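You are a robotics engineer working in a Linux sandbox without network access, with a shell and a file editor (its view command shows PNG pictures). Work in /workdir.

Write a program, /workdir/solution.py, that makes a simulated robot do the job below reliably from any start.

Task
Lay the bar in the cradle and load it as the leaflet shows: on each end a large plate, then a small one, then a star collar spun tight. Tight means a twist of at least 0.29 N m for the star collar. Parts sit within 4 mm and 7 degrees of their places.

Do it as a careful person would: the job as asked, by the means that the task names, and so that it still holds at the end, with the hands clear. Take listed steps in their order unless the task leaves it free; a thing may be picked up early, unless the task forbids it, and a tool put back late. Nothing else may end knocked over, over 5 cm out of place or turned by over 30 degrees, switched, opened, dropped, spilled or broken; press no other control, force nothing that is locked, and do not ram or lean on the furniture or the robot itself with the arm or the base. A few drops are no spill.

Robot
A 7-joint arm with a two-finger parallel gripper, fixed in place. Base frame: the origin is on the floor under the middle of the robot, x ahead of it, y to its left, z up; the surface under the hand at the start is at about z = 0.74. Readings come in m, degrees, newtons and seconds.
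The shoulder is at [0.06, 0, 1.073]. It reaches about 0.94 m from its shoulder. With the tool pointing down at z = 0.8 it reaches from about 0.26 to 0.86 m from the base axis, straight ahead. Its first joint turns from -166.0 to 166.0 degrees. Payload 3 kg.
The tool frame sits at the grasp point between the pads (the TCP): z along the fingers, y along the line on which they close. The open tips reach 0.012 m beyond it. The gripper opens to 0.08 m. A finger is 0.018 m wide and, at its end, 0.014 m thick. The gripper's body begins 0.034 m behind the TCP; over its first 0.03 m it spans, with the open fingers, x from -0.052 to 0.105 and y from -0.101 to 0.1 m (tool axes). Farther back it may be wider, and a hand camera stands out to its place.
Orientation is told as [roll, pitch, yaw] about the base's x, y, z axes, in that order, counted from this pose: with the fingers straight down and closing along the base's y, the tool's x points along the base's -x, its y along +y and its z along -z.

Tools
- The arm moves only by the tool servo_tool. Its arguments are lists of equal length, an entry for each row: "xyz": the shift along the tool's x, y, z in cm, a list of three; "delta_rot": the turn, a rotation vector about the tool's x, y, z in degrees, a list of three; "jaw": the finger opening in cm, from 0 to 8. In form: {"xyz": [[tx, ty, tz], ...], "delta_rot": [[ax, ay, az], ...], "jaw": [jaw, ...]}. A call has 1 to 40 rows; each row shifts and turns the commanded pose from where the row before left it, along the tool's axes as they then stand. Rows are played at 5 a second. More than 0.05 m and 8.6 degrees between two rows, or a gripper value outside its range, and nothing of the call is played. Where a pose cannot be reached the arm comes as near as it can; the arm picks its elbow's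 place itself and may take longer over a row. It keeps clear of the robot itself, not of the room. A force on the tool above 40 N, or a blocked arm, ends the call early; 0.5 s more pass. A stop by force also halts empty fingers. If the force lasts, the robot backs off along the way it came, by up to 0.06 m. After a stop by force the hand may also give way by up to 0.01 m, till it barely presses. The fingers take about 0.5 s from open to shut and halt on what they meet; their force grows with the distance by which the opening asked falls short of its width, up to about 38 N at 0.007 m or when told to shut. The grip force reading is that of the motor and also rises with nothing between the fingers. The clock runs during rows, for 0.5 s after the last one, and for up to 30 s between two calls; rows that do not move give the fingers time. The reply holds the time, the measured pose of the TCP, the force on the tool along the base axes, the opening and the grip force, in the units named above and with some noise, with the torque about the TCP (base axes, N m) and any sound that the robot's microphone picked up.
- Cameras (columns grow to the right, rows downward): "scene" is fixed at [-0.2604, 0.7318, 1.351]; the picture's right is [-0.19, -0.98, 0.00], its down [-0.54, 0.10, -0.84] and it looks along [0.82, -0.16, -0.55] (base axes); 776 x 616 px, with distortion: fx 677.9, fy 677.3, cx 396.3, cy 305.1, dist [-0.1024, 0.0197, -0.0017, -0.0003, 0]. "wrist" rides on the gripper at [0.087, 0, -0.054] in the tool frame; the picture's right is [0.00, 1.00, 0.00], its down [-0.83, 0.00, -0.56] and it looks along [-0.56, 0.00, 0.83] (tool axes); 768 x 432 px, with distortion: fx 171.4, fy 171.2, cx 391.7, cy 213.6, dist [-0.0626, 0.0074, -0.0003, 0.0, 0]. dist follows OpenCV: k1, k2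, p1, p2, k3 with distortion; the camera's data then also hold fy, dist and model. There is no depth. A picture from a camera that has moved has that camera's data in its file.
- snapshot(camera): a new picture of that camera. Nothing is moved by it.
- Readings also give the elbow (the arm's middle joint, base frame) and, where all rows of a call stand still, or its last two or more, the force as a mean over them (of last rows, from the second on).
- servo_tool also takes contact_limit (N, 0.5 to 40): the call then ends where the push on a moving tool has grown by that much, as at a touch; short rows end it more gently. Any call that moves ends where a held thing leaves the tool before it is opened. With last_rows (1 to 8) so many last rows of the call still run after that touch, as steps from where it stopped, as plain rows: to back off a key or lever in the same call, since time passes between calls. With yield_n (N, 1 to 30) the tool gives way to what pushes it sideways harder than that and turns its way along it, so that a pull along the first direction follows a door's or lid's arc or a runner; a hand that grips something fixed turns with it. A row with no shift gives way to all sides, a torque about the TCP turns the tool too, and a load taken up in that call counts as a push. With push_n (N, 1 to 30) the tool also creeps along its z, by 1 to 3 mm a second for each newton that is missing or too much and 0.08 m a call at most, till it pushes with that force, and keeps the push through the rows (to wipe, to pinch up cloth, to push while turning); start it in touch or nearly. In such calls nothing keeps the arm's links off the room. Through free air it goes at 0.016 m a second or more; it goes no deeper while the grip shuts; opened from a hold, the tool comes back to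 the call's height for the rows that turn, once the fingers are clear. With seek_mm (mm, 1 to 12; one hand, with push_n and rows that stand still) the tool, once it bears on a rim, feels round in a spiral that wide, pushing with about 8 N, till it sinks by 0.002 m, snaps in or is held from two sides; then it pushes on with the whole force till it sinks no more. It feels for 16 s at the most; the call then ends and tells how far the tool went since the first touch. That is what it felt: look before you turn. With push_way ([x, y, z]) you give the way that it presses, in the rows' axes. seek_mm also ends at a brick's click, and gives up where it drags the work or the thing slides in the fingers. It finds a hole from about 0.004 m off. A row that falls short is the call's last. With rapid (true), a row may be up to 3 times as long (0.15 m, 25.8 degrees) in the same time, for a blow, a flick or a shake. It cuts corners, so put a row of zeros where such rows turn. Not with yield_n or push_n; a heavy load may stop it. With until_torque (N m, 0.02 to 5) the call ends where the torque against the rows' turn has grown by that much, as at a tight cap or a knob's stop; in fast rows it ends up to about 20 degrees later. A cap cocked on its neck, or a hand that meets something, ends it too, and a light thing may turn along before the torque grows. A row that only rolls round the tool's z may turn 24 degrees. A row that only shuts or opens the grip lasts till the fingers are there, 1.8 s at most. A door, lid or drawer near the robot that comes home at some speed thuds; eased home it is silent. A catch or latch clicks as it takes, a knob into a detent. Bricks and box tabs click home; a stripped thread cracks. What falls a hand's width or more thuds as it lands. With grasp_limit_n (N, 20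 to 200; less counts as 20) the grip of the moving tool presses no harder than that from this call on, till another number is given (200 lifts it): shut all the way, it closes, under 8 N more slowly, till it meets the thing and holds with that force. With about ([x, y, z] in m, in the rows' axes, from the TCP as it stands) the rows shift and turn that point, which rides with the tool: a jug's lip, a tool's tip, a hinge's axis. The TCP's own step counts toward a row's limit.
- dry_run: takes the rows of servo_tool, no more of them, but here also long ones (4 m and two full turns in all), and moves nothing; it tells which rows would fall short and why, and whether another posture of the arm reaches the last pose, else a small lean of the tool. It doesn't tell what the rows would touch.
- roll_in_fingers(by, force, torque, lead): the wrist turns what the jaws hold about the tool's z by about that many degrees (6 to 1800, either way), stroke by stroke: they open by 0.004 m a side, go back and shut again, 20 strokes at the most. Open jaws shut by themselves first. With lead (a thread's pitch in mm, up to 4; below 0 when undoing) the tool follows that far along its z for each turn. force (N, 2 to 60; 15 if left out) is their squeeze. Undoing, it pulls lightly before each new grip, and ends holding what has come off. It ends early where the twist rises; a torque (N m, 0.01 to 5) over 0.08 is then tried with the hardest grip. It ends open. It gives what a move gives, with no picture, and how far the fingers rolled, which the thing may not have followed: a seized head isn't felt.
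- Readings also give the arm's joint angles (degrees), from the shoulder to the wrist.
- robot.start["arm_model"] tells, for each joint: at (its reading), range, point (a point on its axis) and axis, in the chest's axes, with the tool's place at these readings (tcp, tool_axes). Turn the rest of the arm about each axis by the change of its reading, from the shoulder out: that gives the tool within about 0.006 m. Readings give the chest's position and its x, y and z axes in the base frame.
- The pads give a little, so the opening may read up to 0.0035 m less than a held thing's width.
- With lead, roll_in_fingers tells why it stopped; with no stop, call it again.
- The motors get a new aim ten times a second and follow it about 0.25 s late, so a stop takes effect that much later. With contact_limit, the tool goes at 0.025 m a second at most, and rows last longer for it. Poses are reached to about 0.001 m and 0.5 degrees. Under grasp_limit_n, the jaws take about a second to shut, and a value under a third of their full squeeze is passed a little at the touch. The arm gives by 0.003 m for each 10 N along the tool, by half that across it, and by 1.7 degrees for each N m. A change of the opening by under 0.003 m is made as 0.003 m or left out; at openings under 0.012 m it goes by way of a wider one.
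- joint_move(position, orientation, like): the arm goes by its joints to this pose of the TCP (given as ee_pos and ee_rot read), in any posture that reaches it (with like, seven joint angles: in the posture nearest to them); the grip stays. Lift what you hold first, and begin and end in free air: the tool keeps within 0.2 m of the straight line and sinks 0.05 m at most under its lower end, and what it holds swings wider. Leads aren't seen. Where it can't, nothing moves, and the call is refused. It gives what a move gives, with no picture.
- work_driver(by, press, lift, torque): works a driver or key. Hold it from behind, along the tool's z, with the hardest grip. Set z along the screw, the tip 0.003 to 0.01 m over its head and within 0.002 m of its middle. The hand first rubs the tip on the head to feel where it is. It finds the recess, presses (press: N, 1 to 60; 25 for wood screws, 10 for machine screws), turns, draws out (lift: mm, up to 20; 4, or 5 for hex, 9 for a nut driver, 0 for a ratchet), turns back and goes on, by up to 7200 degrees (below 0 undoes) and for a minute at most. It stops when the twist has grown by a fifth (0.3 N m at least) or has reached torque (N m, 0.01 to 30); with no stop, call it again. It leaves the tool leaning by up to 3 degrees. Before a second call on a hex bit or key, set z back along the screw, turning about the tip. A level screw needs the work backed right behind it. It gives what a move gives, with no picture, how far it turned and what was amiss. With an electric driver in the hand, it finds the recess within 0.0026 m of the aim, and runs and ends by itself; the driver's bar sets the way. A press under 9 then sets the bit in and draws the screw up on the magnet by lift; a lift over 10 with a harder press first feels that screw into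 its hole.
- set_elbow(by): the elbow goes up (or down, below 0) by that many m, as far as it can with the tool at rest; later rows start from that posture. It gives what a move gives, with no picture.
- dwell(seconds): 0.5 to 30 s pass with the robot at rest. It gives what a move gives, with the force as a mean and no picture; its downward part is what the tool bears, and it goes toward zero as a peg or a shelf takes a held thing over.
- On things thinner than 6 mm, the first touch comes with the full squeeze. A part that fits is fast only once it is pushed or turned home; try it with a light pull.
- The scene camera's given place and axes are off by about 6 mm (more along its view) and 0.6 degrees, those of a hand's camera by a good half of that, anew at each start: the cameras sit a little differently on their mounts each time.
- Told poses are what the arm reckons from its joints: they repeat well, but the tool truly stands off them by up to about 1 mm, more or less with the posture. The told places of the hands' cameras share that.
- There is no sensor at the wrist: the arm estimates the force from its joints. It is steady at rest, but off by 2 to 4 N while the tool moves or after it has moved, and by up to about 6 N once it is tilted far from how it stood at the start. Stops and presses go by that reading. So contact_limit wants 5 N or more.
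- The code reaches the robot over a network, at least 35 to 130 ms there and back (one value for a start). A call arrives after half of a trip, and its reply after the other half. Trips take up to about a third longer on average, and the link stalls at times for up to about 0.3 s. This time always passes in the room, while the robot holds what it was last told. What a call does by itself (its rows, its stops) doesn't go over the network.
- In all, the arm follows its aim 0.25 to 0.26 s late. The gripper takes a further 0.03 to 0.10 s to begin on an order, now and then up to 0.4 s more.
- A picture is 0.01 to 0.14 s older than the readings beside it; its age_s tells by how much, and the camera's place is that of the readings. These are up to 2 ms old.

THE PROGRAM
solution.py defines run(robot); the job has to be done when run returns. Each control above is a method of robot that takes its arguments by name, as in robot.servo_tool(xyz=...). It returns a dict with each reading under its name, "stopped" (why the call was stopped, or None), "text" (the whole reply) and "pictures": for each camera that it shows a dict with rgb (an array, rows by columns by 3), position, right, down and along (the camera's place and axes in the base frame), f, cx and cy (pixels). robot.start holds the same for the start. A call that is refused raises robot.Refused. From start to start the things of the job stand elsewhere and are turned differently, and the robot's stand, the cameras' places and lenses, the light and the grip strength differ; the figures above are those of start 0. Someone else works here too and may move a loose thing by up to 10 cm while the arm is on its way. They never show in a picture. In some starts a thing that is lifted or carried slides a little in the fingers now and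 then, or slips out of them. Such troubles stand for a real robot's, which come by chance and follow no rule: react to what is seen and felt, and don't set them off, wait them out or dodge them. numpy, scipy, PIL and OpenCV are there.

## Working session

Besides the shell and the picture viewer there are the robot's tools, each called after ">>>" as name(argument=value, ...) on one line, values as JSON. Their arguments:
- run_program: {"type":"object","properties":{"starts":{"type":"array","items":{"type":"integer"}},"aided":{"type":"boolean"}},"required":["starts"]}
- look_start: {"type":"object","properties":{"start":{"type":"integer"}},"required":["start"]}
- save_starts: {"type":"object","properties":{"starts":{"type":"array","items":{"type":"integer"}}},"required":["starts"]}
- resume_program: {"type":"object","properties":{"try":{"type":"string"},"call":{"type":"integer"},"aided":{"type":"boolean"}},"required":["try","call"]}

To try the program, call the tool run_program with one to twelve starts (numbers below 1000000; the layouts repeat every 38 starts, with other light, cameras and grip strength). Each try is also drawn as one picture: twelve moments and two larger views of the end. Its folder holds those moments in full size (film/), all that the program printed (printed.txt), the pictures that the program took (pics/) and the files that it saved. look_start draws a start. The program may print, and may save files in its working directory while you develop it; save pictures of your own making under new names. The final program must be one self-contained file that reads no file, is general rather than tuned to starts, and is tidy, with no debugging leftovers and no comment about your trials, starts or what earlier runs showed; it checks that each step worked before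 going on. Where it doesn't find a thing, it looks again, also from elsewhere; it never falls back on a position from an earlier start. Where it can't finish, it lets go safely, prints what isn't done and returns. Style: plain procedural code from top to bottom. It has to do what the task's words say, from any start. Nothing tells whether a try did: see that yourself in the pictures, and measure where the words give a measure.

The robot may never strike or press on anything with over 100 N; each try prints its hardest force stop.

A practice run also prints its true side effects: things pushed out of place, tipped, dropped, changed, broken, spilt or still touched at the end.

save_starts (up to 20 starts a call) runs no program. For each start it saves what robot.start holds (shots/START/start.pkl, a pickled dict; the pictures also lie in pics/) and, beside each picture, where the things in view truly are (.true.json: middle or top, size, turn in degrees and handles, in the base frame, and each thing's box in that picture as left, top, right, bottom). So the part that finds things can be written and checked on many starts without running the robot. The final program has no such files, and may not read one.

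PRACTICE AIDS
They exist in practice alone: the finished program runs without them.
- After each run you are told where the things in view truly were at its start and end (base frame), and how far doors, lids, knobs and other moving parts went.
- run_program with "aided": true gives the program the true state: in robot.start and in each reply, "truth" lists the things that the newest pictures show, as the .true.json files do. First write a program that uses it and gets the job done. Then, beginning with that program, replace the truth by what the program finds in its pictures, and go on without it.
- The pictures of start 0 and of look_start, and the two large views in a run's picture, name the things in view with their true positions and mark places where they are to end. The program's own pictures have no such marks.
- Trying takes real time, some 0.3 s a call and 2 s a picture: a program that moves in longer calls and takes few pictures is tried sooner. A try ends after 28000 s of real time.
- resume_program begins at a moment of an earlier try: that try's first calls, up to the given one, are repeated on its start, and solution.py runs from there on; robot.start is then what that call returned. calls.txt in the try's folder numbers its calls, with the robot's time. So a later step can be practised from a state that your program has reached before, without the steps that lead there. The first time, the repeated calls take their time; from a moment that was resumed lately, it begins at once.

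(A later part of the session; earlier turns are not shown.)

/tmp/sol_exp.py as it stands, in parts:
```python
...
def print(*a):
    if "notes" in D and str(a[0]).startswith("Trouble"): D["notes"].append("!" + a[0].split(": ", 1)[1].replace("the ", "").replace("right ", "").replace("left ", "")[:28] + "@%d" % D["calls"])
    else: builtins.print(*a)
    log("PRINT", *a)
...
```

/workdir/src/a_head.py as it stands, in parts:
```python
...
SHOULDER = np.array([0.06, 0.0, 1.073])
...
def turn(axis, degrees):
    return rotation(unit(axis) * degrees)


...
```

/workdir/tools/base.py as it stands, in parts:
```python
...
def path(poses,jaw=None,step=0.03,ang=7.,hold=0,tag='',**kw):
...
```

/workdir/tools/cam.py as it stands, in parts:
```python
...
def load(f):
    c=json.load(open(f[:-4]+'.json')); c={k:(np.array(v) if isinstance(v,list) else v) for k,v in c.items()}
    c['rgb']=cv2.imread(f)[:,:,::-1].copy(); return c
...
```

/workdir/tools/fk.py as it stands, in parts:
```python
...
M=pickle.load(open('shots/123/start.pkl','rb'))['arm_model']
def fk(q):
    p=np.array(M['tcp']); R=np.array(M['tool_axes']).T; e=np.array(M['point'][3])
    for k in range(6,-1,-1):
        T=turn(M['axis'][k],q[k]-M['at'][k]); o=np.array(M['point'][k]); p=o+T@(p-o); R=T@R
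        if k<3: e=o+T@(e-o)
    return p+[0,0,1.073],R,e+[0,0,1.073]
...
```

```bash
cd /workdir && sed -n 250,500p src/f_job.py; cat src/g_run.py; cat tools/fk.py; cat tools/dev.py
```

```text
    slide(arm, scene, mover, min(shifts, key=cost))
    find_again(arm, scene, name)


def lay_bar(arm, scene, name):
    bar, cradle = scene[name], scene["cradle"]
    if bar.on != "cradle":
        square_cradle(arm, scene)
    take(arm, scene, name, 0.865)

    def over(height, miss=0.0):
        u, seat = outward(scene, "left"), at_height(cradle.p, BAR_HEIGHT)
        attitudes = [turn(u, -lean) @ pointing_down(heading(u)) for lean in range(0, 31, 5)]
        attitude = next((R for R in attitudes if wrist_room((seat, R))[0] > 0.01), attitudes[-1])
        return holding(arm, seat + miss * u + height * UP, u, attitude)

    for miss in (0, 0, 0.002, -0.002, 0.004, -0.004):
        line_up(arm, scene, name, lambda: over(0.04), (3, 1, 2, 0, 3, 1))
        settle(arm, over(0.04, miss))
        check_hold(arm, name)
        move(arm, over(-0.001, miss), step=0.005, rest=1, contact_limit=20)
        check_hold(arm, name)
        if shortfall(arm, over(0, miss), -UP) < 0.009:
            break
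        move(arm, over(0.04, miss), rest=1)
    else:
        raise Trouble("the bar did not go into the cradle")
    bar.p, bar.R, bar.on = at_height(cradle.p, BAR_HEIGHT), cradle.R, "cradle"
    drag(arm, scene, "cradle", parking_place(scene) - cradle.p)
    locate(arm, scene, "cradle")
    cradle.home = cradle.p


def start_on_bar(arm, scene, name, attitude, front, inside, raised, freedom):
    """Bring the held part before its end of the bar and ease it on. Gives the tool pose with the part at inside."""
    def on_axis(distance, across=0.0, up=0.0):
        u = outward(scene, name)
        return holding(arm, scene["bar"].p + distance * u + across * np.cross(UP, u) + up * UP, u, attitude)

    for miss in TRIES:
        line_up(arm, scene, name, lambda: on_axis(front, up=raised), freedom)
        settle(arm, on_axis(front, *miss))
        check_hold(arm, name)
        move(arm, on_axis(inside, *miss), step=0.003, rest=1)
        check_hold(arm, name)
        if shortfall(arm, on_axis(inside, *miss), -outward(scene, name)) < 0.0025:
            return on_axis(inside, *miss)
        move(arm, on_axis(front, *miss), step=0.005, rest=1)
    raise Trouble(f"the {name} did not go on the bar")


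def let_go_on_bar(arm, scene, name, opening, distance):
    thing, u = scene[name], outward(scene, name)
    grip(arm, opening)
    thing.p, thing.on = scene["bar"].p + distance * u, "cradle"
    move(arm, (at_height(arm.aim[0], HOVER + 0.02), arm.aim[1]), rest=1)


def distance_out(scene, name):
    """How far from the middle of the bar a part sits."""
    return (scene[name].p - scene["bar"].p) @ outward(scene, name)


def start_plate(arm, scene, name):
    """Put a plate on the bar: a large one all the way, a small one as far as the fingers have room."""
    plate = scene[name]
    attitude = fetch(arm, scene, name)
    freedom = (0.3, 3, 3, 0, 0.5, 0.5) if pinched(arm) else (2, 2, 2, 0, 4, 4)
    pose = start_on_bar(arm, scene, name, attitude, 0.125, 0.108, 0, freedom)
    u, stop, reached = outward(scene, name), SEATS["large plate"] - 0.003 if plate.shape is LARGE else 0.099, 0.108
    for _ in range(2):
        move(arm, shifted(arm.aim, (stop - reached) * u), step=0.004, rest=1, contact_limit=15)
        reached = 0.108 + (tool_pose(arm.reading)[0] - pose[0]) @ u
        move(arm, tool_pose(arm.reading))
        if reached < stop + 0.005:
            break
    plate.R = scene["cradle"].R
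    let_go_on_bar(arm, scene, name, min(arm.reading["width"] + 0.007, 0.08), max(reached, SEATS["large plate"]))


def load_plate(arm, scene, name):
    """Put a plate on the bar and push it home with the shut fingers."""
    plate, seat = scene[name], SEATS[name.split(" ", 1)[1]]
    half, radius = corners_of(plate.shape).max(0)[:2]
    if plate.on != "cradle":
        start_plate(arm, scene, name)
    for slack in (0.0025, 0.006, 0.006):
        if not measure(locate(arm, scene, "cradle"), scene, [name], (4, 0, 0, 0, 0, 0), least=0.18):
            raise Trouble(f"the {name} is not on the bar")
        distance = distance_out(scene, name)
        if distance < seat + slack:
            return
        u, attitude = outward(scene, name), pointing_down(heading(outward(scene, "left")) - 90)
        home = scene["bar"].p + (seat + half + 0.0105) * u + (radius - 0.008) * UP, attitude
        behind = shifted(home, (distance - seat + 0.011) * u)
        travel(arm, scene, (at_height(behind[0], HOVER), attitude), jaw=0)
        move(arm, behind)
        move(arm, home, step=0.004, rest=1, contact_limit=15)
        move(arm, shifted(home, 0.008 * u), (at_height(home[0] + 0.008 * u, HOVER + 0.02), attitude), rest=1)
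        plate.p = scene["bar"].p + seat * u
    raise Trouble(f"the {name} is not home")


def start_collar(arm, scene, name):
    """Put a collar on the bar and give it a first turn into the thread."""
    collar = scene[name]
    attitude = turn(outward(scene, name), 15) @ fetch(arm, scene, name)
    freedom = (2, 0.5, 2, 5, 4, 1) if abs(arm.hold[1][1, 1]) > 0.9 else (2, 2, 2, 5, 4, 4)
    p, R = start_on_bar(arm, scene, name, attitude, 0.128, 0.11, 0.05, freedom)
    u = outward(scene, name)
    p, centre = p - 0.007 * u, p + R @ arm.hold[0]
    move(arm, (p, R), step=0.002)
    move(arm, *[(centre + turn(-u, a) @ (p - centre), turn(-u, a) @ R) for a in range(5, 31, 5)])
    collar.R = arm.aim[1] @ arm.hold[1]
    let_go_on_bar(arm, scene, name, 0.066, 0.1054)


def at_collar(scene, name, distance, angle, tilt=15, height=0.003):
    """The tool pose astride a collar, rolled by an angle about the bar in the sense that tightens."""
    u = outward(scene, name)
    roll = turn(-u, angle)
    return (scene["bar"].p + distance * u + roll @ UP * height,
            roll @ turn(np.cross(UP, u), tilt) @ pointing_down(heading(u) + 180))


def view_collar(arm, scene, name):
    """Measure where a collar sits on the bar and how it is turned, from above and from further out. Gives the views."""
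    collar = scene[name]
    travel(arm, scene, at_collar(scene, name, 0.035, 0, tilt=0, height=0.085), jaw=0.066)
    views = locate(arm, scene, "cradle")
    travel(arm, scene, at_collar(scene, name, 0.115, 0, tilt=0, height=0.05))
    views.append(look(arm))
    R, fine = turn(UP, heading(outward(scene, name))), np.arange(-2, 3) * 0.001
    spots = scene["bar"].p + lattice(np.arange(0.09, 0.112, 0.001), fine, fine) @ R.T
    _, collar.p, collar.R = max((best_match(views, COLLAR, spots, R @ turn(AXIS, a)) for a in range(0, 60, 5)),
                                key=lambda f: f[0])
    if not measure(views, scene, [name], (2, 1, 1, 4, 0, 0), least=0.3, spans=(4, 3, 2, 2)):
        raise Trouble(f"the {name} is not on the bar")
    return views


def flats_angle(scene, name):
    """The roll of the hand, give or take sixths of a turn, at which it meets a collar's flats."""
    lobe = scene[name].R[:, 1]
    return np.degrees(np.arctan2(-lobe[2], lobe @ np.cross(UP, outward(scene, name)))) + 30


def stroke_range(scene, name):
    """The sixth of a turn, most nearly upright, through which the arm can roll the hand about a collar."""
    away = 1 if name.startswith("right") else -1
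    far = next((a for a in range(30, 0, -2) if wrist_room(at_collar(scene, name, 0.11, away * a))[0] > 0.005), 0)
    return sorted((away * far, away * (far - 60)))


def stroke_collar(arm, scene, name, ends):
    """Turn a collar on by its flats, a sixth of a turn at most at a time, in strokes that end at these angles."""
    collar, u = scene[name], outward(scene, name)
    low, _ = stroke_range(scene, name)
    flats, distance = flats_angle(scene, name), max(distance_out(scene, name), SEATS["collar"])
    move(arm, shifted(at_collar(scene, name, distance + 0.01, 0), 0.07 * UP), jaw=0.066)
    if not settle(arm, at_collar(scene, name, distance + 0.0065, 0), contact_limit=15):
        raise Trouble(f"the fingers met something on their way to the {name}")
    for end in ends:
        angle = low + (flats - low + 1) % 60 - 1
        end = max(end, angle)
        move(arm, at_collar(scene, name, distance + 0.0065, angle))
        if not 0.043 < grip(arm, 0) < 0.054:
            raise Trouble(f"the fingers did not close on the {name}")
        distance = max(distance - PITCH * (end - angle) / 360, SEATS["collar"])
        move(arm, at_collar(scene, name, distance + 0.0065, end))
        flats = end + np.interp(arm.reading["width"], (0.0487, 0.0505, 0.052), (0, 15, 30))
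        grip(arm, 0.066)
        collar.p, collar.R = scene["bar"].p + distance * u, turn(-u, flats + 30) @ turn(UP, heading(u))
    move(arm, at_collar(scene, name, distance + 0.0065, 0),
         shifted(at_collar(scene, name, distance + 0.015, 0), 0.07 * UP))


def load_collar(arm, scene, name):
    """Put a collar on the bar and spin it down its thread to the plates."""
    if scene[name].on != "cradle":
        start_collar(arm, scene, name)
    for batch in range(7):
        view_collar(arm, scene, name)
        if distance_out(scene, name) < SEATS["collar"] + 0.003 and batch >= 3:
            return
        stroke_collar(arm, scene, name, [stroke_range(scene, name)[1]] * 14)
    raise Trouble(f"the {name} does not run down to the plates")


def wring_collar(arm, scene, name, angle, dip, height):
    """Pinch a lobe that dips below the hand's level against the far rim of the small plate, lean on the lobe and
    push down: one finger turns the collar while the other keeps the bar from turning along.
    Gives the least twist (N m) that this has put on the collar."""
    u = outward(scene, name)
    roll = turn(-u, angle)
    across, up = roll @ np.cross(UP, u), roll @ UP
    R = roll @ turn(UP, -9) @ turn(np.cross(UP, u), 20) @ pointing_down(heading(u) + 180)
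    p = scene[name].p - 0.001 * u - 0.0055 * across + height * up
    move(arm, (p + 0.01 * u + 0.05 * up, R), (p + 0.01 * u + 0.022 * up, R), jaw=0.078)
    settle(arm, (p + 0.012 * up, R))
    move(arm, (p, R), step=0.005, rest=1)
    free, aside, lean, twist = np.array(arm.reading["force"]), 0, 0, 0
    if 0.061 < grip(arm, 0) < 0.067:
        for depth in np.arange(0.002, 0.024, 0.002):
            aside += (17 - lean) / 4500
            moved = move(arm, (p - depth * up - aside * across, R), rest=1)
            lean, push = np.array([across, up]) @ (arm.reading["force"] - free)
            on_lobe, on_rim = (arm.reading["grip_force"] + s * lean / 2 for s in (1, -1))
            twist = max(twist, 0.025 * (push - 0.5 * on_rim) + 0.019 * np.radians(dip) * on_lobe)
            if not moved or push > 23 or np.linalg.norm(arm.reading["ee_pos"] - p) > 0.009:
                break
        move(arm, tool_pose(arm.reading), rest=1)
    grip(arm, 0.078)
    move(arm, (p + 0.01 * u + 0.05 * up, R))
    return twist


def tighten_collar(arm, scene, name):
    """Wring a collar till it has borne well over the twist asked for three times."""
    if scene[name].on == "cradle":
        view_collar(arm, scene, name)
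    if scene[name].on != "cradle" or distance_out(scene, name) > SEATS["collar"] + 0.003:
        load_collar(arm, scene, name)
    stack, twists = [name.replace("collar", kind) for kind in SEATS], []
    for dip in (15, 12, 15, 9) * 2:
        low, high = stroke_range(scene, name)
        stroke_collar(arm, scene, name, [high, high, low + dip + 3])
        views = view_collar(arm, scene, name)
        for part, seat in zip(stack, SEATS.values()):
            scene[part].p = scene["bar"].p + seat * outward(scene, name)
        if not measure(views, scene, stack, (4, 2, 0, 0, 0, 0), least=0.25):
            raise Trouble(f"the {name} and its plates do not show on the bar")
        error = wrap(flats_angle(scene, name) - low - dip, 60)
        if abs(error) < 12:
            height = 0.009 - 0.0015 * min(twists.count(0), 2)
            twists.append(wring_collar(arm, scene, name, low + 30 + error, dip, height))
            view_collar(arm, scene, name)
        if sum(twist > 1.4 * TIGHT for twist in twists) == 3:
            return
    if sum(twist > 1.1 * TIGHT for twist in twists) < 2:
        raise Trouble(f"the {name} is not tight")


# ---------------------------------------------------------------- the job

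def let_go(arm, scene):
    """Put back what the hand holds, open it and lift it clear."""
    for name in with_load(scene, "hand")[1:]:
        if arm.reading["width"] > 0.006:
            above = [(at_height(p, HOVER + 0.05), R) for p, R in (arm.aim, arm.taken)]
            move(arm, *way(*above), shifted(arm.taken, 0.04 * UP))
            move(arm, arm.taken, step=0.005, rest=1, contact_limit=10)
        scene[name].p, scene[name].on = arm.aim[0], None
    if arm.jaw == 0:
        grip(arm, min(arm.reading["width"] + 0.016, 0.08))
    move(arm, (at_height(arm.aim[0], max(arm.aim[0][2], 0.92)), arm.aim[1]), step=0.015)


def attempt(arm, scene, step, name):
    """Do a step. Where it goes wrong, find the thing again and start the step anew."""
    thing, cradle, arm.misses = scene[name], scene["cradle"], []
    for tries in range(9):
        try:
            if tries:
                let_go(arm, scene)
                if thing.on != "cradle" or tries % 2 == 0:
                    find_again(arm, scene, name)
                if tries % 3 == 2 and not thing.on and np.linalg.norm((thing.p - cradle.p)[:2]) < 0.155:
                    make_room(arm, scene, name)
            elif np.linalg.norm(cradle.home - cradle.p) > 0.03:
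                slide(arm, scene, "cradle", cradle.home - cradle.p)
            return step(arm, scene, name)
        except (Trouble, arm.robot.Refused) as trouble:
            print(f"Trouble with the {name}: {trouble}.")
    raise Trouble(f"the {name} could not be put in its place")


def run(robot):
    arm = SimpleNamespace(robot=robot, reading=robot.start, aim=tool_pose(robot.start), jaw=0.08,
                          shift=np.zeros(3), hold=None, taken=None, misses=[])
    steps = [("lay", lay_bar, "bar")]
    for verb, step, kind in (("load", load_plate, "large plate"), ("load", load_plate, "small plate"),
                             ("load", load_collar, "collar"), ("tighten", tighten_collar, "collar")):
        steps += [(verb, step, f"{side} {kind}") for side in ("right", "left")]
    scene = {}
    try:
        scene = survey(arm)
        while steps:
            attempt(arm, scene, *steps[0][1:])
            steps.pop(0)
        print("The dumbbell is loaded and both collars are tight.")
    except (Trouble, robot.Refused) as trouble:
        print(f"Stopped: {trouble}. Not done:", ", ".join(f"{verb} the {name}" for verb, _, name in steps))
    let_go(arm, scene)
    move(arm, (at_height(arm.aim[0], 1.0), arm.aim[1]), jaw=0.08)
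import pickle,sys,numpy as np
sys.path.insert(0,'/tmp'); from solution_057 import *
M=pickle.load(open('shots/123/start.pkl','rb'))['arm_model']
def fk(q):
    p=np.array(M['tcp']); R=np.array(M['tool_axes']).T; e=np.array(M['point'][3])
    for k in range(6,-1,-1):
        T=turn(M['axis'][k],q[k]-M['at'][k]); o=np.array(M['point'][k]); p=o+T@(p-o); R=T@R
        if k<3: e=o+T@(e-o)
    return p+[0,0,1.073],R,e+[0,0,1.073]
def ik(pose,like):
    f=lambda q:np.r_[100*(fk(q)[0]-pose[0]),Rotation.from_matrix(fk(q)[1].T@pose[1]).as_rotvec(degrees=True),0.003*(q-like)]
    return least_squares(f,np.array(like,float)).x
if __name__=='__main__':
    np.set_printoptions(precision=2,suppress=True)
    q0=np.array(M['at']); g=lookouts(np.array([0.346,0.674,0.74]))[0]
    for pose,like in ((g,[58,10,0,120,0,55,41]),(fk(q0)[:2],[110,-20,5,140,0,55,110])):
        q1=ik(pose,like); print(q1)
        for t in np.linspace(0,1,6):
            p,R,e=fk(q0+t*(q1-q0)); print('  ',p,R[:,2],e)


# ======================= dev only =======================
import pickle, traceback, builtins, time as _time, base64
np.set_printoptions(precision=4, suppress=True, linewidth=200)
D = {"truth": None, "calls": 0, "pics": 2, "fits": []}
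def log(*a):
    with open("log.txt", "a") as f: builtins.print(*a, file=f)
def print(*a):
    if "notes" in D and str(a[0]).startswith("Trouble"): D["notes"].append("!" + a[0].split(": ", 1)[1].replace("the ", "").replace("right ", "").replace("left ", "")[:28] + "@%d" % D["calls"])
    else: builtins.print(*a)
    log("PRINT", *a)
class Spy:
    def __init__(s, r): s.r = r; s.start = r.start; s.Refused = r.Refused
    def __getattr__(s, k):
        def call(**kw):
            r = getattr(s.r, k)(**kw); D["calls"] += 1
            if "truth" in r and k == "snapshot": D["truth"] = r["truth"]
            if k == "snapshot":
                r["pictures"][kw["camera"]]["call"] = D["calls"]; log("  [%d] snap %s" % (D["calls"], kw["camera"])); return r
            extra = [l for l in r["text"].split("\n") if not l.startswith(("t:", "ee_", "force:", "wrist_t", "width", "grip_f", "joint", "elbow", "chest", "pictures", "stopped in", "stops so", "mean f"))]
            log("  [%d] %s n%d j%.1f t%.0f p" % (D["calls"], k[:5], len(kw.get("xyz", [])), kw.get("jaw", [0])[0], r["t"]), r["ee_pos"], r["ee_rot"], "F", r["force"], "w", r["width"], r["grip_force"], "q", np.round(r["joint angles"]).astype(int).tolist(), ("STOP " + r["stopped"][:150]) if r["stopped"] else "", " | ".join(extra)[:300])
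            return r
        return call
def truth_of(name, p):
    key = {"large plate": "large", "small plate": "small"}.get(name.split(" ", 1)[-1], name.split(" ")[-1])
    T = D["truth"]; T = (T["things"] if isinstance(T, dict) else T) or []
    T = [t for t in T if key in t["name"]]
    return min(T, key=lambda t: np.linalg.norm((t["centre"] - p)[:2])) if T else None
def err(name, thing):
    t = truth_of(name, thing.p)
    if not t: return "%s at %s yaw %.1f" % (name, thing.p, heading(thing.R[:, 0]))
    d = (thing.p - t["centre"]) * 1e3; flat = name.endswith(("cradle", "stand")); u = unit(thing.R[:, 0] * [1, 1, 0] + 1e-9)
    return "%s err ax %.1f lat %.1f z %.1f yaw %.1f tilt %s" % (name, d @ u, d @ np.cross(UP, u), 0 if flat else d[2], wrap(heading(u) - t["yaw"] - (0 if flat else 90), 180), t["tilt"])
_fit = best_fit
def best_fit(*a, **k):
    r = _fit(*a, **k); D["share"] = r[0]; D.setdefault("shares", []).append(r[0]); return r
_measure = measure
def measure(views, scene, names, freedom, *a, **k):
    before = pickle.dumps(scene); p0 = scene[names[0]].p
    D["shares"] = []
    ok = _measure(views, scene, names, freedom, *a, **k)
    D["fits"].append(dict(calls=[v["picture"].get("call") for v in views], shift=D["arm"].shift, fingers=[v["fingers"] for v in views], before=before, after=pickle.dumps(scene), names=names, freedom=freedom, k=k, truth=D["truth"], share=D["share"]))
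    log("MEASURE#%d" % (len(D["fits"]) - 1), ok, "/".join("%.2f" % s for s in D["shares"]), "moved %.1f" % (1e3 * np.linalg.norm(scene[names[0]].p - p0)), "; ".join(err(n, scene[n]) for n in names[:2]))
    return ok
_any_pose = any_pose
def any_pose(views, shape, place, others, seeds):
    score, p, R = r = _any_pose(views, shape, place, others, seeds)
    t = truth_of({id(BAR): "bar", id(LARGE): "a large plate", id(SMALL): "a small plate", id(COLLAR): "a collar"}[id(shape)], p)
    tilt = np.degrees(np.arccos(abs(R[2, 0])))
    log("POSE %.2f" % score, p, "tilt %.0f" % tilt, "true", t and (np.round(1e3 * (p - t["centre"])), t["tilt"]))
    if "notes" in D: D["notes"].append("[%.2f z%.0f t%.0f r%.2f e%.0f]" % (score, 1e3 * (p[2] - TABLE), tilt, reach(p), 1e3 * np.linalg.norm(p - t["centre"]) if t else -1))
    D.setdefault("poses", []).append(dict(calls=[v["picture"].get("call") for v in views], shift=D["arm"].shift, fingers=[v["fingers"] for v in views], shape=shape, place=place, others=others, seeds=seeds, true=t, found=r))
    pickle.dump(D["poses"], open("poses.pkl", "wb"))
    return r
_choose = choose
def choose(scene, name, grips, misses):
    g = _choose(scene, name, grips, misses); t = scene[name]; pose = t.p + t.R @ g.p, t.R @ g.R; pts = obstacles(scene, [name])
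    log("CHOOSE", name, t.on, "cost %.0f" % g.cost, "hand %.1f fingers %.1f" % (1e3 * clearance(pts, pose, HAND), 1e3 * clearance(pts, pose, fingers(g.opening, g.width))), "stretch %.3f roll %.0f" % wrist_room(pose), "lean %.0f" % np.degrees(np.arccos(min(1, -pose[1][2, 2]))))
    return g
def traced(f):
    def g(*a, **k):
        if a and hasattr(a[0], "robot"): D["arm"] = a[0]
        log(">>", f.__name__, *[x for x in a if isinstance(x, (str, int, float))], "call", D["calls"])
        if f.__name__ in CHECKPOINTS and len(a) > 1:
            pickle.dump(({k: v for k, v in vars(a[0]).items() if k not in ("robot", "reading")}, a[1:]), open("state_%d.pkl" % D["calls"], "wb"))
        r = f(*a, **k)
        if f.__name__ == "survey":
            for n, t in r.items(): log("   ", err(n, t))
        elif f.__name__ in ("find", "search"): log("<<", f.__name__, [(round(x[0], 2), x[1].round(3).tolist(), round(heading(x[2][:, 0]))) for x in r])
        elif isinstance(r, (float, int, bool, str)): log("<<", f.__name__, r)
        if f.__name__ == "wring_collar": D.setdefault("twists", []).append("%s%.2f" % (a[2][0], r))
        return r
    return g
CHECKPOINTS = ("lay_bar", "load_plate", "load_collar", "tighten_collar", "find_again", "set_down")
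for _n in CHECKPOINTS + ("survey", "take", "start_on_bar", "view_collar", "stroke_collar", "wring_collar", "look_round", "find", "search", "let_go"):
    if _n in globals(): globals()[_n] = traced(globals()[_n])
_run = run
def run(robot):
    t0 = _time.time()
    try: (globals().get("experiment") or _run)(Spy(robot))
    except Exception: print(traceback.format_exc()[-700:])
    finally:
        pickle.dump(D["fits"], open("fits.pkl", "wb")); print("calls", D["calls"], "real %.0f" % (_time.time() - t0), *D.get("twists", []))
```

>>> look_start(start=123)

```text
t: 0.0
ee_pos: [-0.1691, 0.3739, 1.0807]
ee_rot: [0.0, 0.0, 0.0]
force: [0.0, 0.0, 0.0]
wrist_torque: [0.0, 0.0, 0.0]
width: 0.08
grip_force: 0.0
joint angles: [54.1, -40.1, 58.4, 135.5, 35.2, 72.0, 93.0]
elbow: [-0.097, -0.0971, 1.3432]
chest position: [-0.0002, 0.0, 1.0728]
chest axes: [[1.0, 0.0, 0.0], [0.0, 1.0, 0.0], [0.0, 0.0, 1.0]]
pictures: runs/067_start123/pics/000_scene.png, runs/067_start123/pics/000_wrist.png
```

```bash
cd /workdir && cat exp.py | head -60; ls runs | tail -10; python - <<'E'
import pickle,glob,numpy as np
np.set_printoptions(precision=2,suppress=True,linewidth=200)
rows=[]
for f in glob.glob('shots/*/start.pkl'):
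    s=pickle.load(open(f,'rb')); rows.append((int(f.split('/')[1]),s['ee_pos'],s['joint angles'],s['elbow']))
rows.sort()
for r in rows:
    if abs(r[2][2])>15 or r[1][0]<0.05: print(r)
print(len(rows))
print(pickle.load(open('shots/123/start.pkl','rb'))['arm_model'])
E
```

```text
def run(robot):
    init(robot,0.08)
    p0=pose()[0]; goy(p0*[1,1,0]+[0,0,1.0],cur_yaw()); tags=[]
    def look(tag):
        path([S['cmd']],hold=2); r=snap(); tags.append((tag,S['r']['ee_pos'],S['r']['ee_rot'],r['truth']))
    c=np.array([0.417,0.559,0])
    for y in (135,90,45,0):
        goy(c+[-0.05,-0.05,1.0],y); look('cal')
    s=np.array([0.583,0.413,0]); 
    for y,off in ((33,0.05),(123,0.04),(-57,0.04)):
        goy(s+[0,0,0.95],y); goy(s+hdir(y)*off*(y!=-57)+[0,0,0.83 if y!=-57 else 0.9],y); look('stand'); goy(s+[0,0,0.95],y)
    for y in (45,135):
        goy(c+hdir(-45)*0.11+[0,0,0.93],y); goy(c+hdir(-45)*0.11+[0,0,0.885],y); look('bell');goy(c+hdir(-45)*0.11+[0,0,0.93],y)
    pickle.dump(tags,open('tags.pkl','wb'))
060_start217
060_start66
061_start123
062_start123
062_start206
062_start214
063_start123
065_start123
066_start123
067_start123
(5, [0.0488, 0.5155, 1.0796], [67.4, -6.3, 23.2, 124.0, 2.8, 61.8, 89.1], [0.0459, 0.0501, 1.3949])
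(10, [-0.0573, 0.4064, 1.0495], [74.2, -23.3, 30.4, 143.0, 13.6, 58.1, 95.2], [0.004, -0.0462, 1.3909])
(18, [0.3636, 0.136, 1.0734], [57.8, -45.7, -30.1, 153.8, -22.6, 69.3, 44.1], [0.001, -0.1709, 1.345])
(20, [-0.0749, 0.4039, 1.0162], [78.2, -19.5, 29.9, 145.5, 12.2, 52.2, 99.1], [0.0119, -0.0289, 1.3951])
(24, [-0.0437, 0.408, 1.0326], [74.3, -21.9, 29.1, 144.9, 12.8, 55.1, 94.3], [0.0078, -0.038, 1.3931])
(29, [-0.028, 0.4049, 1.0167], [63.7, -24.0, 38.0, 147.1, 18.0, 53.6, 88.2], [-0.0159, -0.0389, 1.3879])
(35, [0.0294, 0.5187, 1.0359], [80.8, -2.6, 12.4, 127.0, 0.7, 55.5, 92.8], [0.0528, 0.068, 1.3919])
(123, [-0.1691, 0.3739, 1.0807], [54.1, -40.1, 58.4, 135.5, 35.2, 72.0, 93.0], [-0.097, -0.0971, 1.3432])
(200, [-0.1429, 0.4638, 1.0486], [82.3, -6.6, 30.7, 128.6, 4.0, 57.1, 110.6], [0.0231, 0.04, 1.3951])
(203, [-0.0844, 0.4023, 1.0388], [88.3, -19.8, 20.8, 143.5, 8.5, 55.4, 103.2], [0.0299, -0.0342, 1.3958])
(204, [0.0654, 0.4217, 1.0387], [65.3, -21.3, 23.2, 144.4, 10.0, 55.7, 81.4], [0.0121, -0.027, 1.3948])
(206, [-0.0593, 0.5115, 1.0775], [38.6, -9.0, 62.3, 122.2, 9.0, 62.3, 96.4], [0.005, 0.0499, 1.3909])
(214, [-0.0549, 0.48, 1.0209], [38.8, -12.8, 63.2, 132.8, 14.1, 53.9, 93.0], [-0.0121, 0.0359, 1.3892])
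(217, [-0.0542, 0.4822, 1.0863], [47.7, -16.0, 52.1, 126.8, 14.0, 63.8, 92.4], [-0.0141, 0.016, 1.3912])
61
{'at': [54.12, -40.05, 58.42, 135.5, 35.21, 71.98, 93.02], 'range': [[-164.0, 164.0], [-99.0, 99.0], [-164.0, 164.0], [6.0, 174.0], [-164.0, 164.0], [-33.0, 179.0], [-209.0, 119.0]], 'point': [[0.06, 0.0, 0.0], [0.06, 0.0, 0.0], [-0.0592, -0.1647, 0.2419], [-0.0967, -0.0968, 0.2697], [-0.1646, 0.2862, 0.2148], [-0.1646, 0.2862, 0.2148], [-0.1692, 0.374, 0.1078]], 'axis': [[0.0, 0.0, 1.0], [-0.8102, 0.5861, 0.0], [-0.3772, -0.5213, 0.7655], [-0.8065, -0.2214, -0.5482], [-0.0501, 0.9495, -0.3098], [-0.9986, -0.0526, 0.0001], [-0.0001, -0.0005, -1.0]], 'slides': [False, False, False, False, False, False, False], 'tcp': [-0.1692, 0.374, 0.0078], 'tool_axes': [[-1.0, 0.0001, 0.0001], [0.0001, 1.0, -0.0005], [-0.0001, -0.0005, -1.0]]}
```

View /workdir/runs/067_start123/pics/000_scene.png

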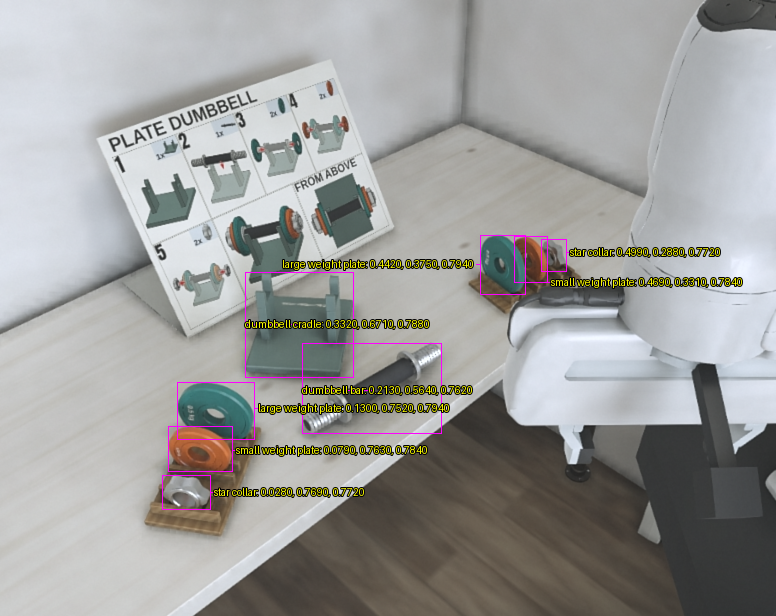

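```bash
cd /workdir && cut -c1-420 runs/066_start123/log.txt | head -40; cat runs/066_start123/printed.txt | cut -c1-600 | head -30; ls runs/066_start123 runs/066_start123/film; tail -n +1317 solution.py | head -40
```

```text
  [1] joint n0 j0.0 t1 p [-0.2293, 0.3739, 1.0808] [0.0, -0.2, 0.0] F [0.1, -0.6, -0.5] w 0.08 0.0 q [44, -50, 68, 128, 46, 80, 92]  
  [2] joint n0 j0.0 t2 p [-0.1693, 0.3738, 1.08] [0.1, 0.3, 0.0] F [-0.5, 0.4, -1.6] w 0.08 0.0 q [54, -40, 58, 136, 35, 72, 93]  
  [3] joint n0 j0.0 t3 p [-0.169, 0.3735, 1.1408] [0.2, 0.2, 0.0] F [-0.8, -0.3, -2.3] w 0.08 0.1 q [58, -39, 52, 129, 30, 79, 96]  
  [4] joint n0 j0.0 t4 p [-0.1687, 0.3743, 1.0804] [0.1, 0.2, 0.0] F [-0.1, 2.9, -1.6] w 0.08 0.0 q [54, -40, 58, 136, 35, 72, 93]  
  [5] joint n0 j0.0 t6 p [-0.1685, 0.3742, 1.0208] [-0.1, -0.1, 0.0] F [-1.8, -0.7, -0.8] w 0.08 0.0 q [48, -43, 68, 140, 43, 67, 88]  
  [6] joint n0 j0.0 t7 p [-0.1694, 0.3734, 1.0808] [0.0, 0.1, 0.0] F [-1.5, 2.7, -1.4] w 0.08 0.1 q [54, -40, 58, 136, 35, 72, 93]  
  [7] joint n0 j0.0 t9 p [-0.1685, 0.3738, 1.0806] [0.0, 0.2, 80.2] F [1.1, 0.0, -1.1] w 0.08 0.0 q [55, -39, 58, 136, 34, 72, 13]  
PRINT calls 7 real 9
[-0.4867  0.5448  1.4428] ['at', 'range', 'point', 'axis', 'slides', 'tcp', 'tool_axes']
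+x NO; -x [44, -50, 68, 128, 46, 80, 92]; +y NO; -y NO; +z [58, -39, 52, 129, 30, 79, 96]; -z [48, -43, 68, 140, 43, 67, 88]; turn [55, -39, 58, 136, 34, 72, 13]; t0.15 NO; t0.30 NO; t0.50 NO; t0.75 NO; t1.00 NO; goal NO; calls 7 real 9
runs/066_start123:
calls.txt
film
film.png
fits.pkl
log.txt
pics
printed.txt
solution.py

runs/066_start123/film:
00_0s.png
01_0s.png
02_0s.png
03_6s.png
04_6s.png
05_6s.png
06_6s.png
07_6s.png
08_6s.png
09_10s.png
10_10s.png
11_10s.png

def experiment(robot):
    arm = SimpleNamespace(robot=robot, reading=robot.start, aim=tool_pose(robot.start), jaw=0.08)
    builtins.print(robot.start["pictures"]["scene"]["position"], [k for k in robot.start["arm_model"]])
    def jm(label, p, yaw, like, say=True):
        try:
            arm.reading = robot.joint_move(position=list(map(float, p)), orientation=[0, 0, float(yaw)], like=list(map(float, like))); arm.aim = tool_pose(arm.reading)
            if say: builtins.print(label, np.round(arm.reading["joint angles"]).astype(int).tolist(), end="; ")
            return True
        except robot.Refused as e: builtins.print(label, "NO", end="; ")
    p, R = arm.aim; b = bearing(p); q = np.array(robot.start["joint angles"])
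    for label, d in (("+x", AXIS), ("-x", -AXIS), ("+y", ACROSS), ("-y", -ACROSS), ("+z", UP), ("-z", -UP)):
        if jm(label, p + 0.06 * d, 0, q): jm("back", p, 0, q, False)
    top = np.array([112, -19.5, 8.7, 137.7, 3.3, 61.6, 118.8 - 80])
    jm("turn", p, 80, q - [0, 0, 0, 0, 0, 0, 80])
    for t in (0.15, 0.3, 0.5, 0.75, 1):
        jm("t%.2f" % t, p, 80, (q - [0, 0, 0, 0, 0, 0, 80]) * (1 - t) + t * top)
    goal = lookouts(np.array([0.346, 0.674, 0.74]))[0]
    jm("goal", goal[0], 17, [58, 16, 0, 108, 0, 56, 41])


# ======================= dev only =======================
import pickle, traceback, builtins, time as _time, base64
np.set_printoptions(precision=4, suppress=True, linewidth=200)
D = {"truth": None, "calls": 0, "pics": 2, "fits": []}
def log(*a):
    with open("log.txt", "a") as f: builtins.print(*a, file=f)
def print(*a):
    if "notes" in D and str(a[0]).startswith("Trouble"): D["notes"].append("!" + a[0].split(": ", 1)[1].replace("the ", "").replace("right ", "").replace("left ", "")[:28] + "@%d" % D["calls"])
    else: builtins.print(*a)
    log("PRINT", *a)
class Spy:
    def __init__(s, r): s.r = r; s.start = r.start; s.Refused = r.Refused
    def __getattr__(s, k):
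        def call(**kw):
            r = getattr(s.r, k)(**kw); D["calls"] += 1
            if "truth" in r and k == "snapshot": D["truth"] = r["truth"]
            if k == "snapshot":
                r["pictures"][kw["camera"]]["call"] = D["calls"]; log("  [%d] snap %s" % (D["calls"], kw["camera"])); return r
            extra = [l for l in r["text"].split("\n") if not l.startswith(("t:", "ee_", "force:", "wrist_t", "width", "grip_f", "joint", "elbow", "chest", "pictures", "stopped in", "stops so", "mean f"))]
```

View /workdir/runs/066_start123/film.png

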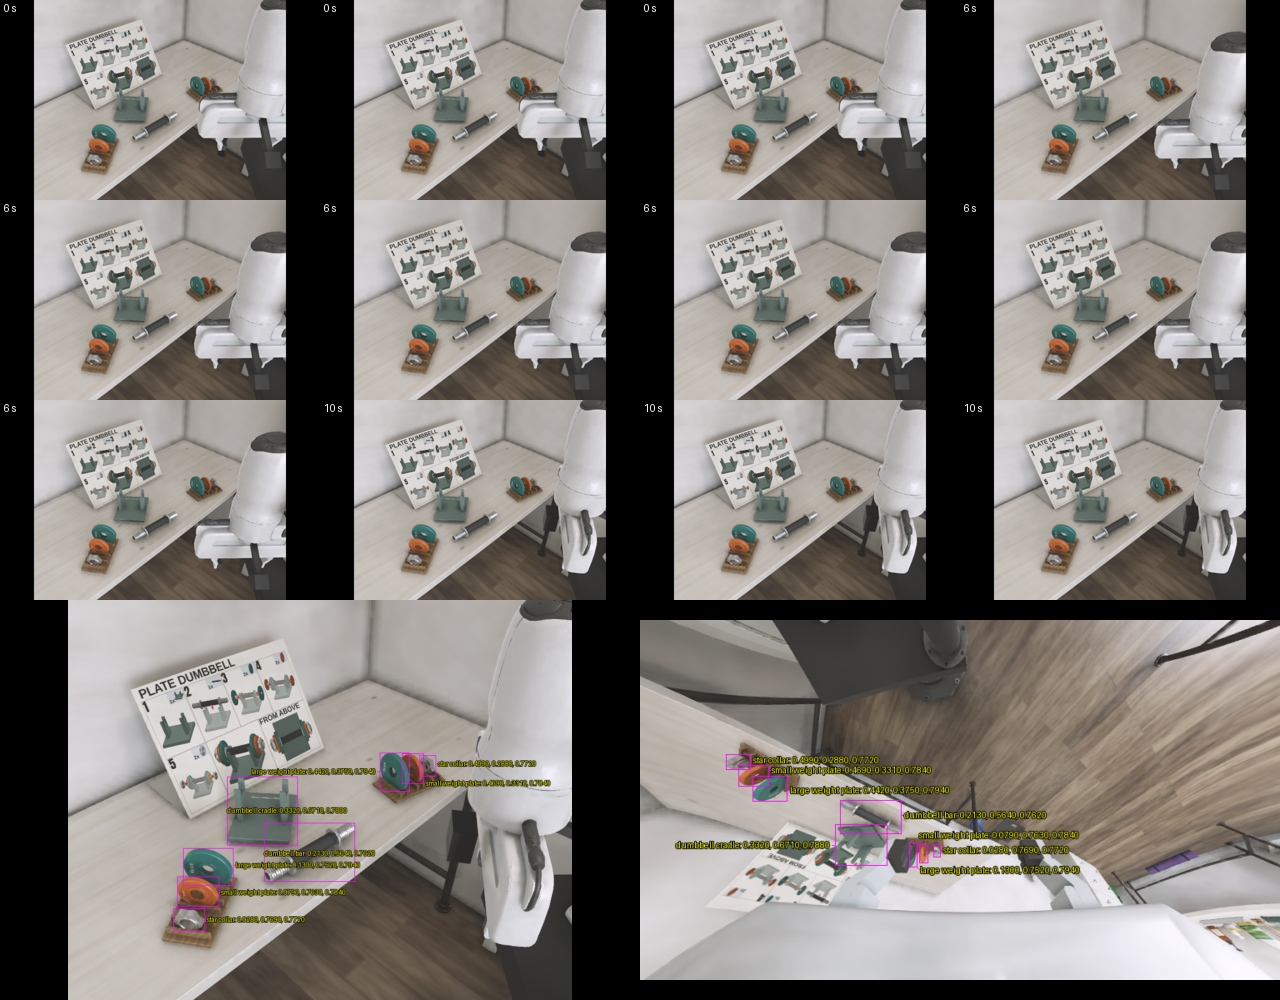

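```bash
cd /workdir && for r in 060 061 062 063 065; do echo == $r; cut -c1-380 runs/${r}_start123/log.txt | grep -v "^>>\|^<<" | head -14; done
```

```text
== 060
  [1] servo n24 j8.0 t5 p [-0.0712, 0.4005, 1.0661] [0.0, 0.3, 2.9] F [-2.0, 1.0, -1.2] w 0.08 0.0 q [17, -82, 63, 135, 65, 103, 54]  out of reach, approached as far as the arm can: row 5 (row 5: the arm would meet the robot's body; short by 0.009 m and 0.0 degrees)
PRINT ["joint angles"][2]))
  File "solution.py", line 1412, in g
    r = f(*a, **k)
  File "solution.py", line 749, in survey
    pictures = [view["picture"] for view in look_round(arm, scene, centre)]
                                            ~~~~~~~~~~^^^^^^^^^^^^^^^^^^^^
  File "solution.py", line 1412, in g
    r = f(*a, **k)
  File "solution.py", line 608, in look_round
    go_aloft(arm, scene, pose)
    ~~~~~~~~^^^^^^^^^^^^^^^^^^
  File "solution.py", line 601, in go_aloft
    travel(arm, scene, pose)
== 061
PRINT calls 0 real 9
== 062
  [1] servo n17 j8.0 t4 p [-0.1689, 0.3741, 1.0807] [0.2, -0.2, 91.5] F [-1.0, 1.2, -0.7] w 0.08 0.0 q [57, -38, 57, 136, 33, 70, 3]  
  [2] set_e n0 j0.0 t5 p [-0.1689, 0.3741, 1.0807] [0.2, -0.2, 91.4] F [-0.9, 1.2, -0.7] w 0.08 0.0 q [57, -38, 57, 136, 33, 70, 3]  out of reach, approached as far as the arm can: row 1
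  [3] servo n24 j8.0 t10 p [-0.0714, 0.4005, 1.0666] [0.2, 0.1, 78.6] F [-1.3, -1.0, -1.4] w 0.08 0.1 q [18, -82, 63, 136, 64, 102, -21]  out of reach, approached as far as the arm can: row 5 (row 5: the arm would meet the robot's body; short by 0.009 m and 1.0 degrees)
PRINT calls 3 real 7
== 063
  [1] set_e n0 j0.0 t2 p [-0.1691, 0.3738, 1.0806] [0.0, 0.0, 0.0] F [-0.4, -1.4, 0.1] w 0.08 0.0 q [56, -38, 57, 136, 33, 71, 95]  
  [2] set_e n0 j0.0 t2 p [-0.1691, 0.3739, 1.0807] [0.0, 0.0, 0.0] F [-0.6, -1.3, 0.2] w 0.08 0.1 q [56, -38, 57, 136, 33, 71, 95]  out of reach, approached as far as the arm can: row 1
  [3] servo n4 j8.0 t4 p [-0.2007, 0.4248, 1.0806] [-0.1, 0.0, 0.0] F [-0.9, 2.6, -0.7] w 0.08 0.0 q [32, -51, 72, 123, 48, 81, 86]  
  [4] servo n3 j8.0 t6 p [-0.232, 0.4763, 1.0807] [-0.1, 0.0, 0.0] F [-1.3, 0.1, -0.3] w 0.08 0.1 q [19, -52, 81, 111, 52, 84, 87]  
  [5] servo n26 j8.0 t9 p [0.0237, 0.496, 1.048] [0.0, 0.2, 6.8] F [-3.3, 0.9, 0.2] w 0.08 0.0 q [-8, -85, 68, 124, 74, 106, 38]  out of reach, approached as far as the arm can: row 11 (row 11: the arm would meet the robot's body; short by 0.016 m and 0.0 degrees)
PRINT calls 5 real 12
== 065
  [1] joint n0 j0.0 t1 p [-0.1694, 0.3739, 1.0903] [0.0, 0.0, 0.0] F [-0.6, 1.9, -1.3] w 0.08 0.0 q [54, -40, 58, 135, 35, 73, 93]  
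  [2] servo n17 j8.0 t6 p [-0.2589, 0.3029, 1.0811] [-0.2, 0.1, 101.6] F [-0.9, 0.6, -0.7] w 0.08 0.1 q [66, -43, 60, 135, 38, 74, 4]  
  [3] set_e n0 j0.0 t6 p [-0.2589, 0.303, 1.0811] [-0.1, 0.1, 101.5] F [-1.0, 0.8, -0.5] w 0.08 0.1 q [66, -43, 60, 135, 38, 74, 4]  
  [4] servo n8 j8.0 t9 p [-0.1692, 0.3752, 1.2003] [0.0, -0.1, 91.4] F [-1.6, 0.2, -0.3] w 0.08 0.1 q [55, -39, 50, 121, 29, 87, 4]  
  [5] set_e n0 j0.0 t10 p [-0.1696, 0.375, 1.2002] [0.0, -0.1, 91.5] F [-0.3, -0.9, -1.6] w 0.08 0.1 q [58, -37, 48, 121, 27, 86, 6]  
  [6] servo n8 j8.0 t11 p [-0.1468, 0.3383, 1.1434] [0.1, -0.2, 91.5] F [-1.4, 0.3, -1.1] w 0.08 0.1 q [63, -45, 45, 135, 31, 81, 2]  out of reach, approached as far as the arm can: row 4 (row 4: the arm would meet the robot's body; short by 0.003 m and 0.0 degrees)
  [7] set_e n0 j0.0 t12 p [-0.1467, 0.3385, 1.143] [0.0, -0.2, 91.5] F [-1.2, 0.5, -1.0] w 0.08 0.1 q [63, -45, 45, 135, 30, 81, 2]  
  [8] servo n9 j8.0 t15 p [-0.1696, 0.3745, 0.9795] [-0.1, 0.1, 91.5] F [-2.9, -0.5, -1.3] w 0.08 0.1 q [44, -44, 75, 142, 49, 62, -6]  
  [9] set_e n0 j0.0 t16 p [-0.1696, 0.3745, 0.9796] [-0.1, 0.1, 91.5] F [-2.9, -0.5, -1.3] w 0.08 0.0 q [44, -44, 75, 142, 49, 62, -6]  
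PRINT calls 9 real 21
```

```bash
cd /workdir && cat > /tmp/obst.py <<'E'
import sys; sys.path.insert(0,'tools')
from fk import *
np.set_printoptions(precision=3,suppress=True,linewidth=200)
Q=[[17,-82,63,135,65,103,54],[18,-82,63,136,64,102,-21],[-8,-85,68,124,74,106,38],[63,-45,45,135,31,81,2],[56,-38,57,136,33,71,95],[66,-43,60,135,38,74,4],[58,-37,48,121,27,86,6],[44,-44,75,142,49,62,-6],[32,-51,72,123,48,81,86],[19,-52,81,111,52,84,87],[44,-50,68,128,46,80,92],[48,-43,68,140,43,67,88]]
def pts(q):
    out=[]
    for j in (2,3,4,6):
        e=np.array(M['point'][j])
        for k in range(j-1,-1,-1):
            T=turn(M['axis'][k],q[k]-M['at'][k]); o=np.array(M['point'][k]); e=o+T@(e-o)
        out.append(e+[0,0,1.073])
    return np.array([SHOULDER]+out+[fk(q)[0]])
import matplotlib; matplotlib.use('Agg'); import matplotlib.pyplot as plt
fig,ax=plt.subplots(1,3,figsize=(18,7))
for i,q in enumerate(Q):
    P=pts(q); print(q,P[2],P[3])
    for a,(u,v) in zip(ax,((0,1),(0,2),(1,2))): a.plot(P[:,u],P[:,v],'-o',label=str(i)); a.set_aspect('equal')
ax[0].legend(); plt.tight_layout(); plt.savefig('out/obst.png',dpi=70)
E
python /tmp/obst.py; cat runs/067_start123/pics/000_scene.json | head -c 900
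```

```text
{"position": [-0.4867, 0.5448, 1.4428], "right": [-0.0076, -1.0, 0.0], "down": [-0.6117, 0.0047, -0.7911], "along": [0.7911, -0.006, -0.6117], "f": 756.8, "cx": 396.3, "cy": 305.1, "fy": 756.2, "dist": [-0.1024, 0.0197, -0.0017, -0.0003, 0], "model": "radial", "age_s": 0.032}Traceback (most recent call last):
  File "/tmp/obst.py", line 13, in <module>
    import matplotlib; matplotlib.use('Agg'); import matplotlib.pyplot as plt
    ^^^^^^^^^^^^^^^^^
ModuleNotFoundError: No module named 'matplotlib'
```

View /workdir/runs/067_start123/pics/000_wrist.png

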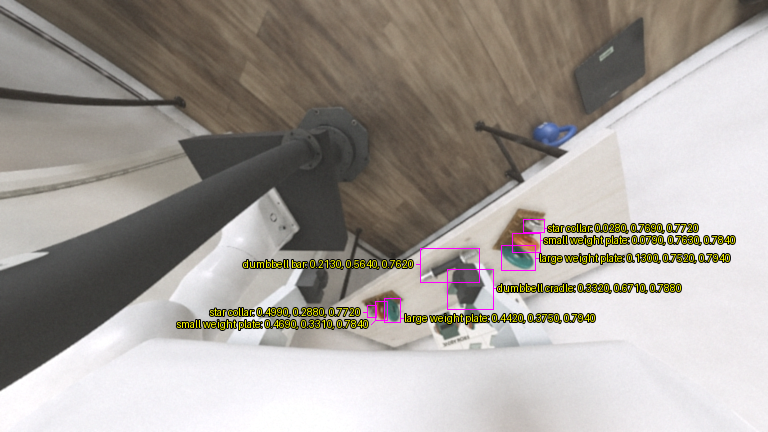

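```bash
cd /workdir && sed -i '/matplotlib/,$d' /tmp/obst.py && cat >> /tmp/obst.py <<'E'
S=[]
for q in Q:
    P=pts(q); print(q,P[2],P[3])
    S.append(np.vstack([np.linspace(P[i],P[i+1],30) for i in range(5)]))
best=[]
for x in np.arange(-0.4,0.3,0.01):
  for y in np.arange(-0.3,0.5,0.01):
    for h in (1.1,1.15,1.2,1.25,1.3,1.35,1.4,1.6):
      d=np.array([np.sqrt((s[:,0]-x)**2+(s[:,1]-y)**2+np.maximum(s[:,2]-h,0)**2).min() for s in S])
      if 0.05<d.mean()<0.2 and np.hypot(x-0.06,y)>0.17: best.append((d.std(),x,y,h,d.mean(),d))
best.sort(key=lambda b:b[0])
for b in best[:6]: print(np.array(b[:5]),b[5])
E
python /tmp/obst.py
python - <<'E'
import cv2,numpy as np,pickle
ims=[]
for n in (10,20,200,203,206,214,217,123,18):
    s=pickle.load(open(f'/workdir/shots/{n}/start.pkl','rb')); im=cv2.resize(s['pictures']['wrist']['rgb'][...,::-1],(512,288)).copy(); cv2.putText(im,str(n),(5,280),0,1,(0,0,255),2); ims.append(im)
cv2.imwrite('/workdir/out/posts.png',np.vstack([np.hstack(ims[i:i+3]) for i in (0,3,6)]))
E
```

```text
[17, -82, 63, 135, 65, 103, 54] [-0.256 -0.02   1.154] [-0.12   0.329  1.273]
[18, -82, 63, 136, 64, 102, -21] [-0.255 -0.025  1.154] [-0.119  0.325  1.27 ]
[-8, -85, 68, 124, 74, 106, 38] [-0.238  0.119  1.131] [-0.035  0.432  1.255]
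[63, -45, 45, 135, 31, 81, 2] [-0.075 -0.136  1.338] [-0.139  0.251  1.352]
[56, -38, 57, 136, 33, 71, 95] [-0.086 -0.093  1.35 ] [-0.159  0.287  1.286]
[66, -43, 60, 135, 38, 74, 4] [-0.081 -0.14   1.332] [-0.233  0.219  1.289]
[58, -37, 48, 121, 27, 86, 6] [-0.069 -0.091  1.359] [-0.158  0.288  1.407]
[44, -44, 75, 142, 49, 62, -6] [-0.142 -0.085  1.315] [-0.178  0.285  1.188]
[32, -51, 72, 123, 48, 81, 86] [-0.176 -0.055  1.292] [-0.208  0.336  1.292]
[19, -52, 81, 111, 52, 84, 87] [-0.194 -0.001  1.278] [-0.239  0.389  1.288]
[44, -50, 68, 128, 46, 80, 92] [-0.153 -0.099  1.3  ] [-0.225  0.287  1.291]
[48, -43, 68, 140, 43, 67, 88] [-0.126 -0.092  1.325] [-0.173  0.286  1.228]
[0.    0.08  0.18  1.1   0.181] [0.181 0.181 0.181 0.181 0.181 0.181 0.181 0.181 0.181 0.181 0.181 0.181]
[0.    0.08  0.18  1.15  0.181] [0.181 0.181 0.181 0.181 0.181 0.181 0.181 0.181 0.181 0.181 0.181 0.181]
[0.    0.08  0.18  1.2   0.181] [0.181 0.181 0.181 0.181 0.181 0.181 0.181 0.181 0.181 0.181 0.181 0.181]
[0.    0.08  0.18  1.25  0.181] [0.181 0.181 0.181 0.181 0.181 0.181 0.181 0.181 0.181 0.181 0.181 0.181]
[0.    0.08  0.18  1.3   0.181] [0.181 0.181 0.181 0.181 0.181 0.181 0.181 0.181 0.181 0.181 0.181 0.181]
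[0.    0.08  0.18  1.35  0.181] [0.181 0.181 0.181 0.181 0.181 0.181 0.181 0.181 0.181 0.181 0.181 0.181]
```

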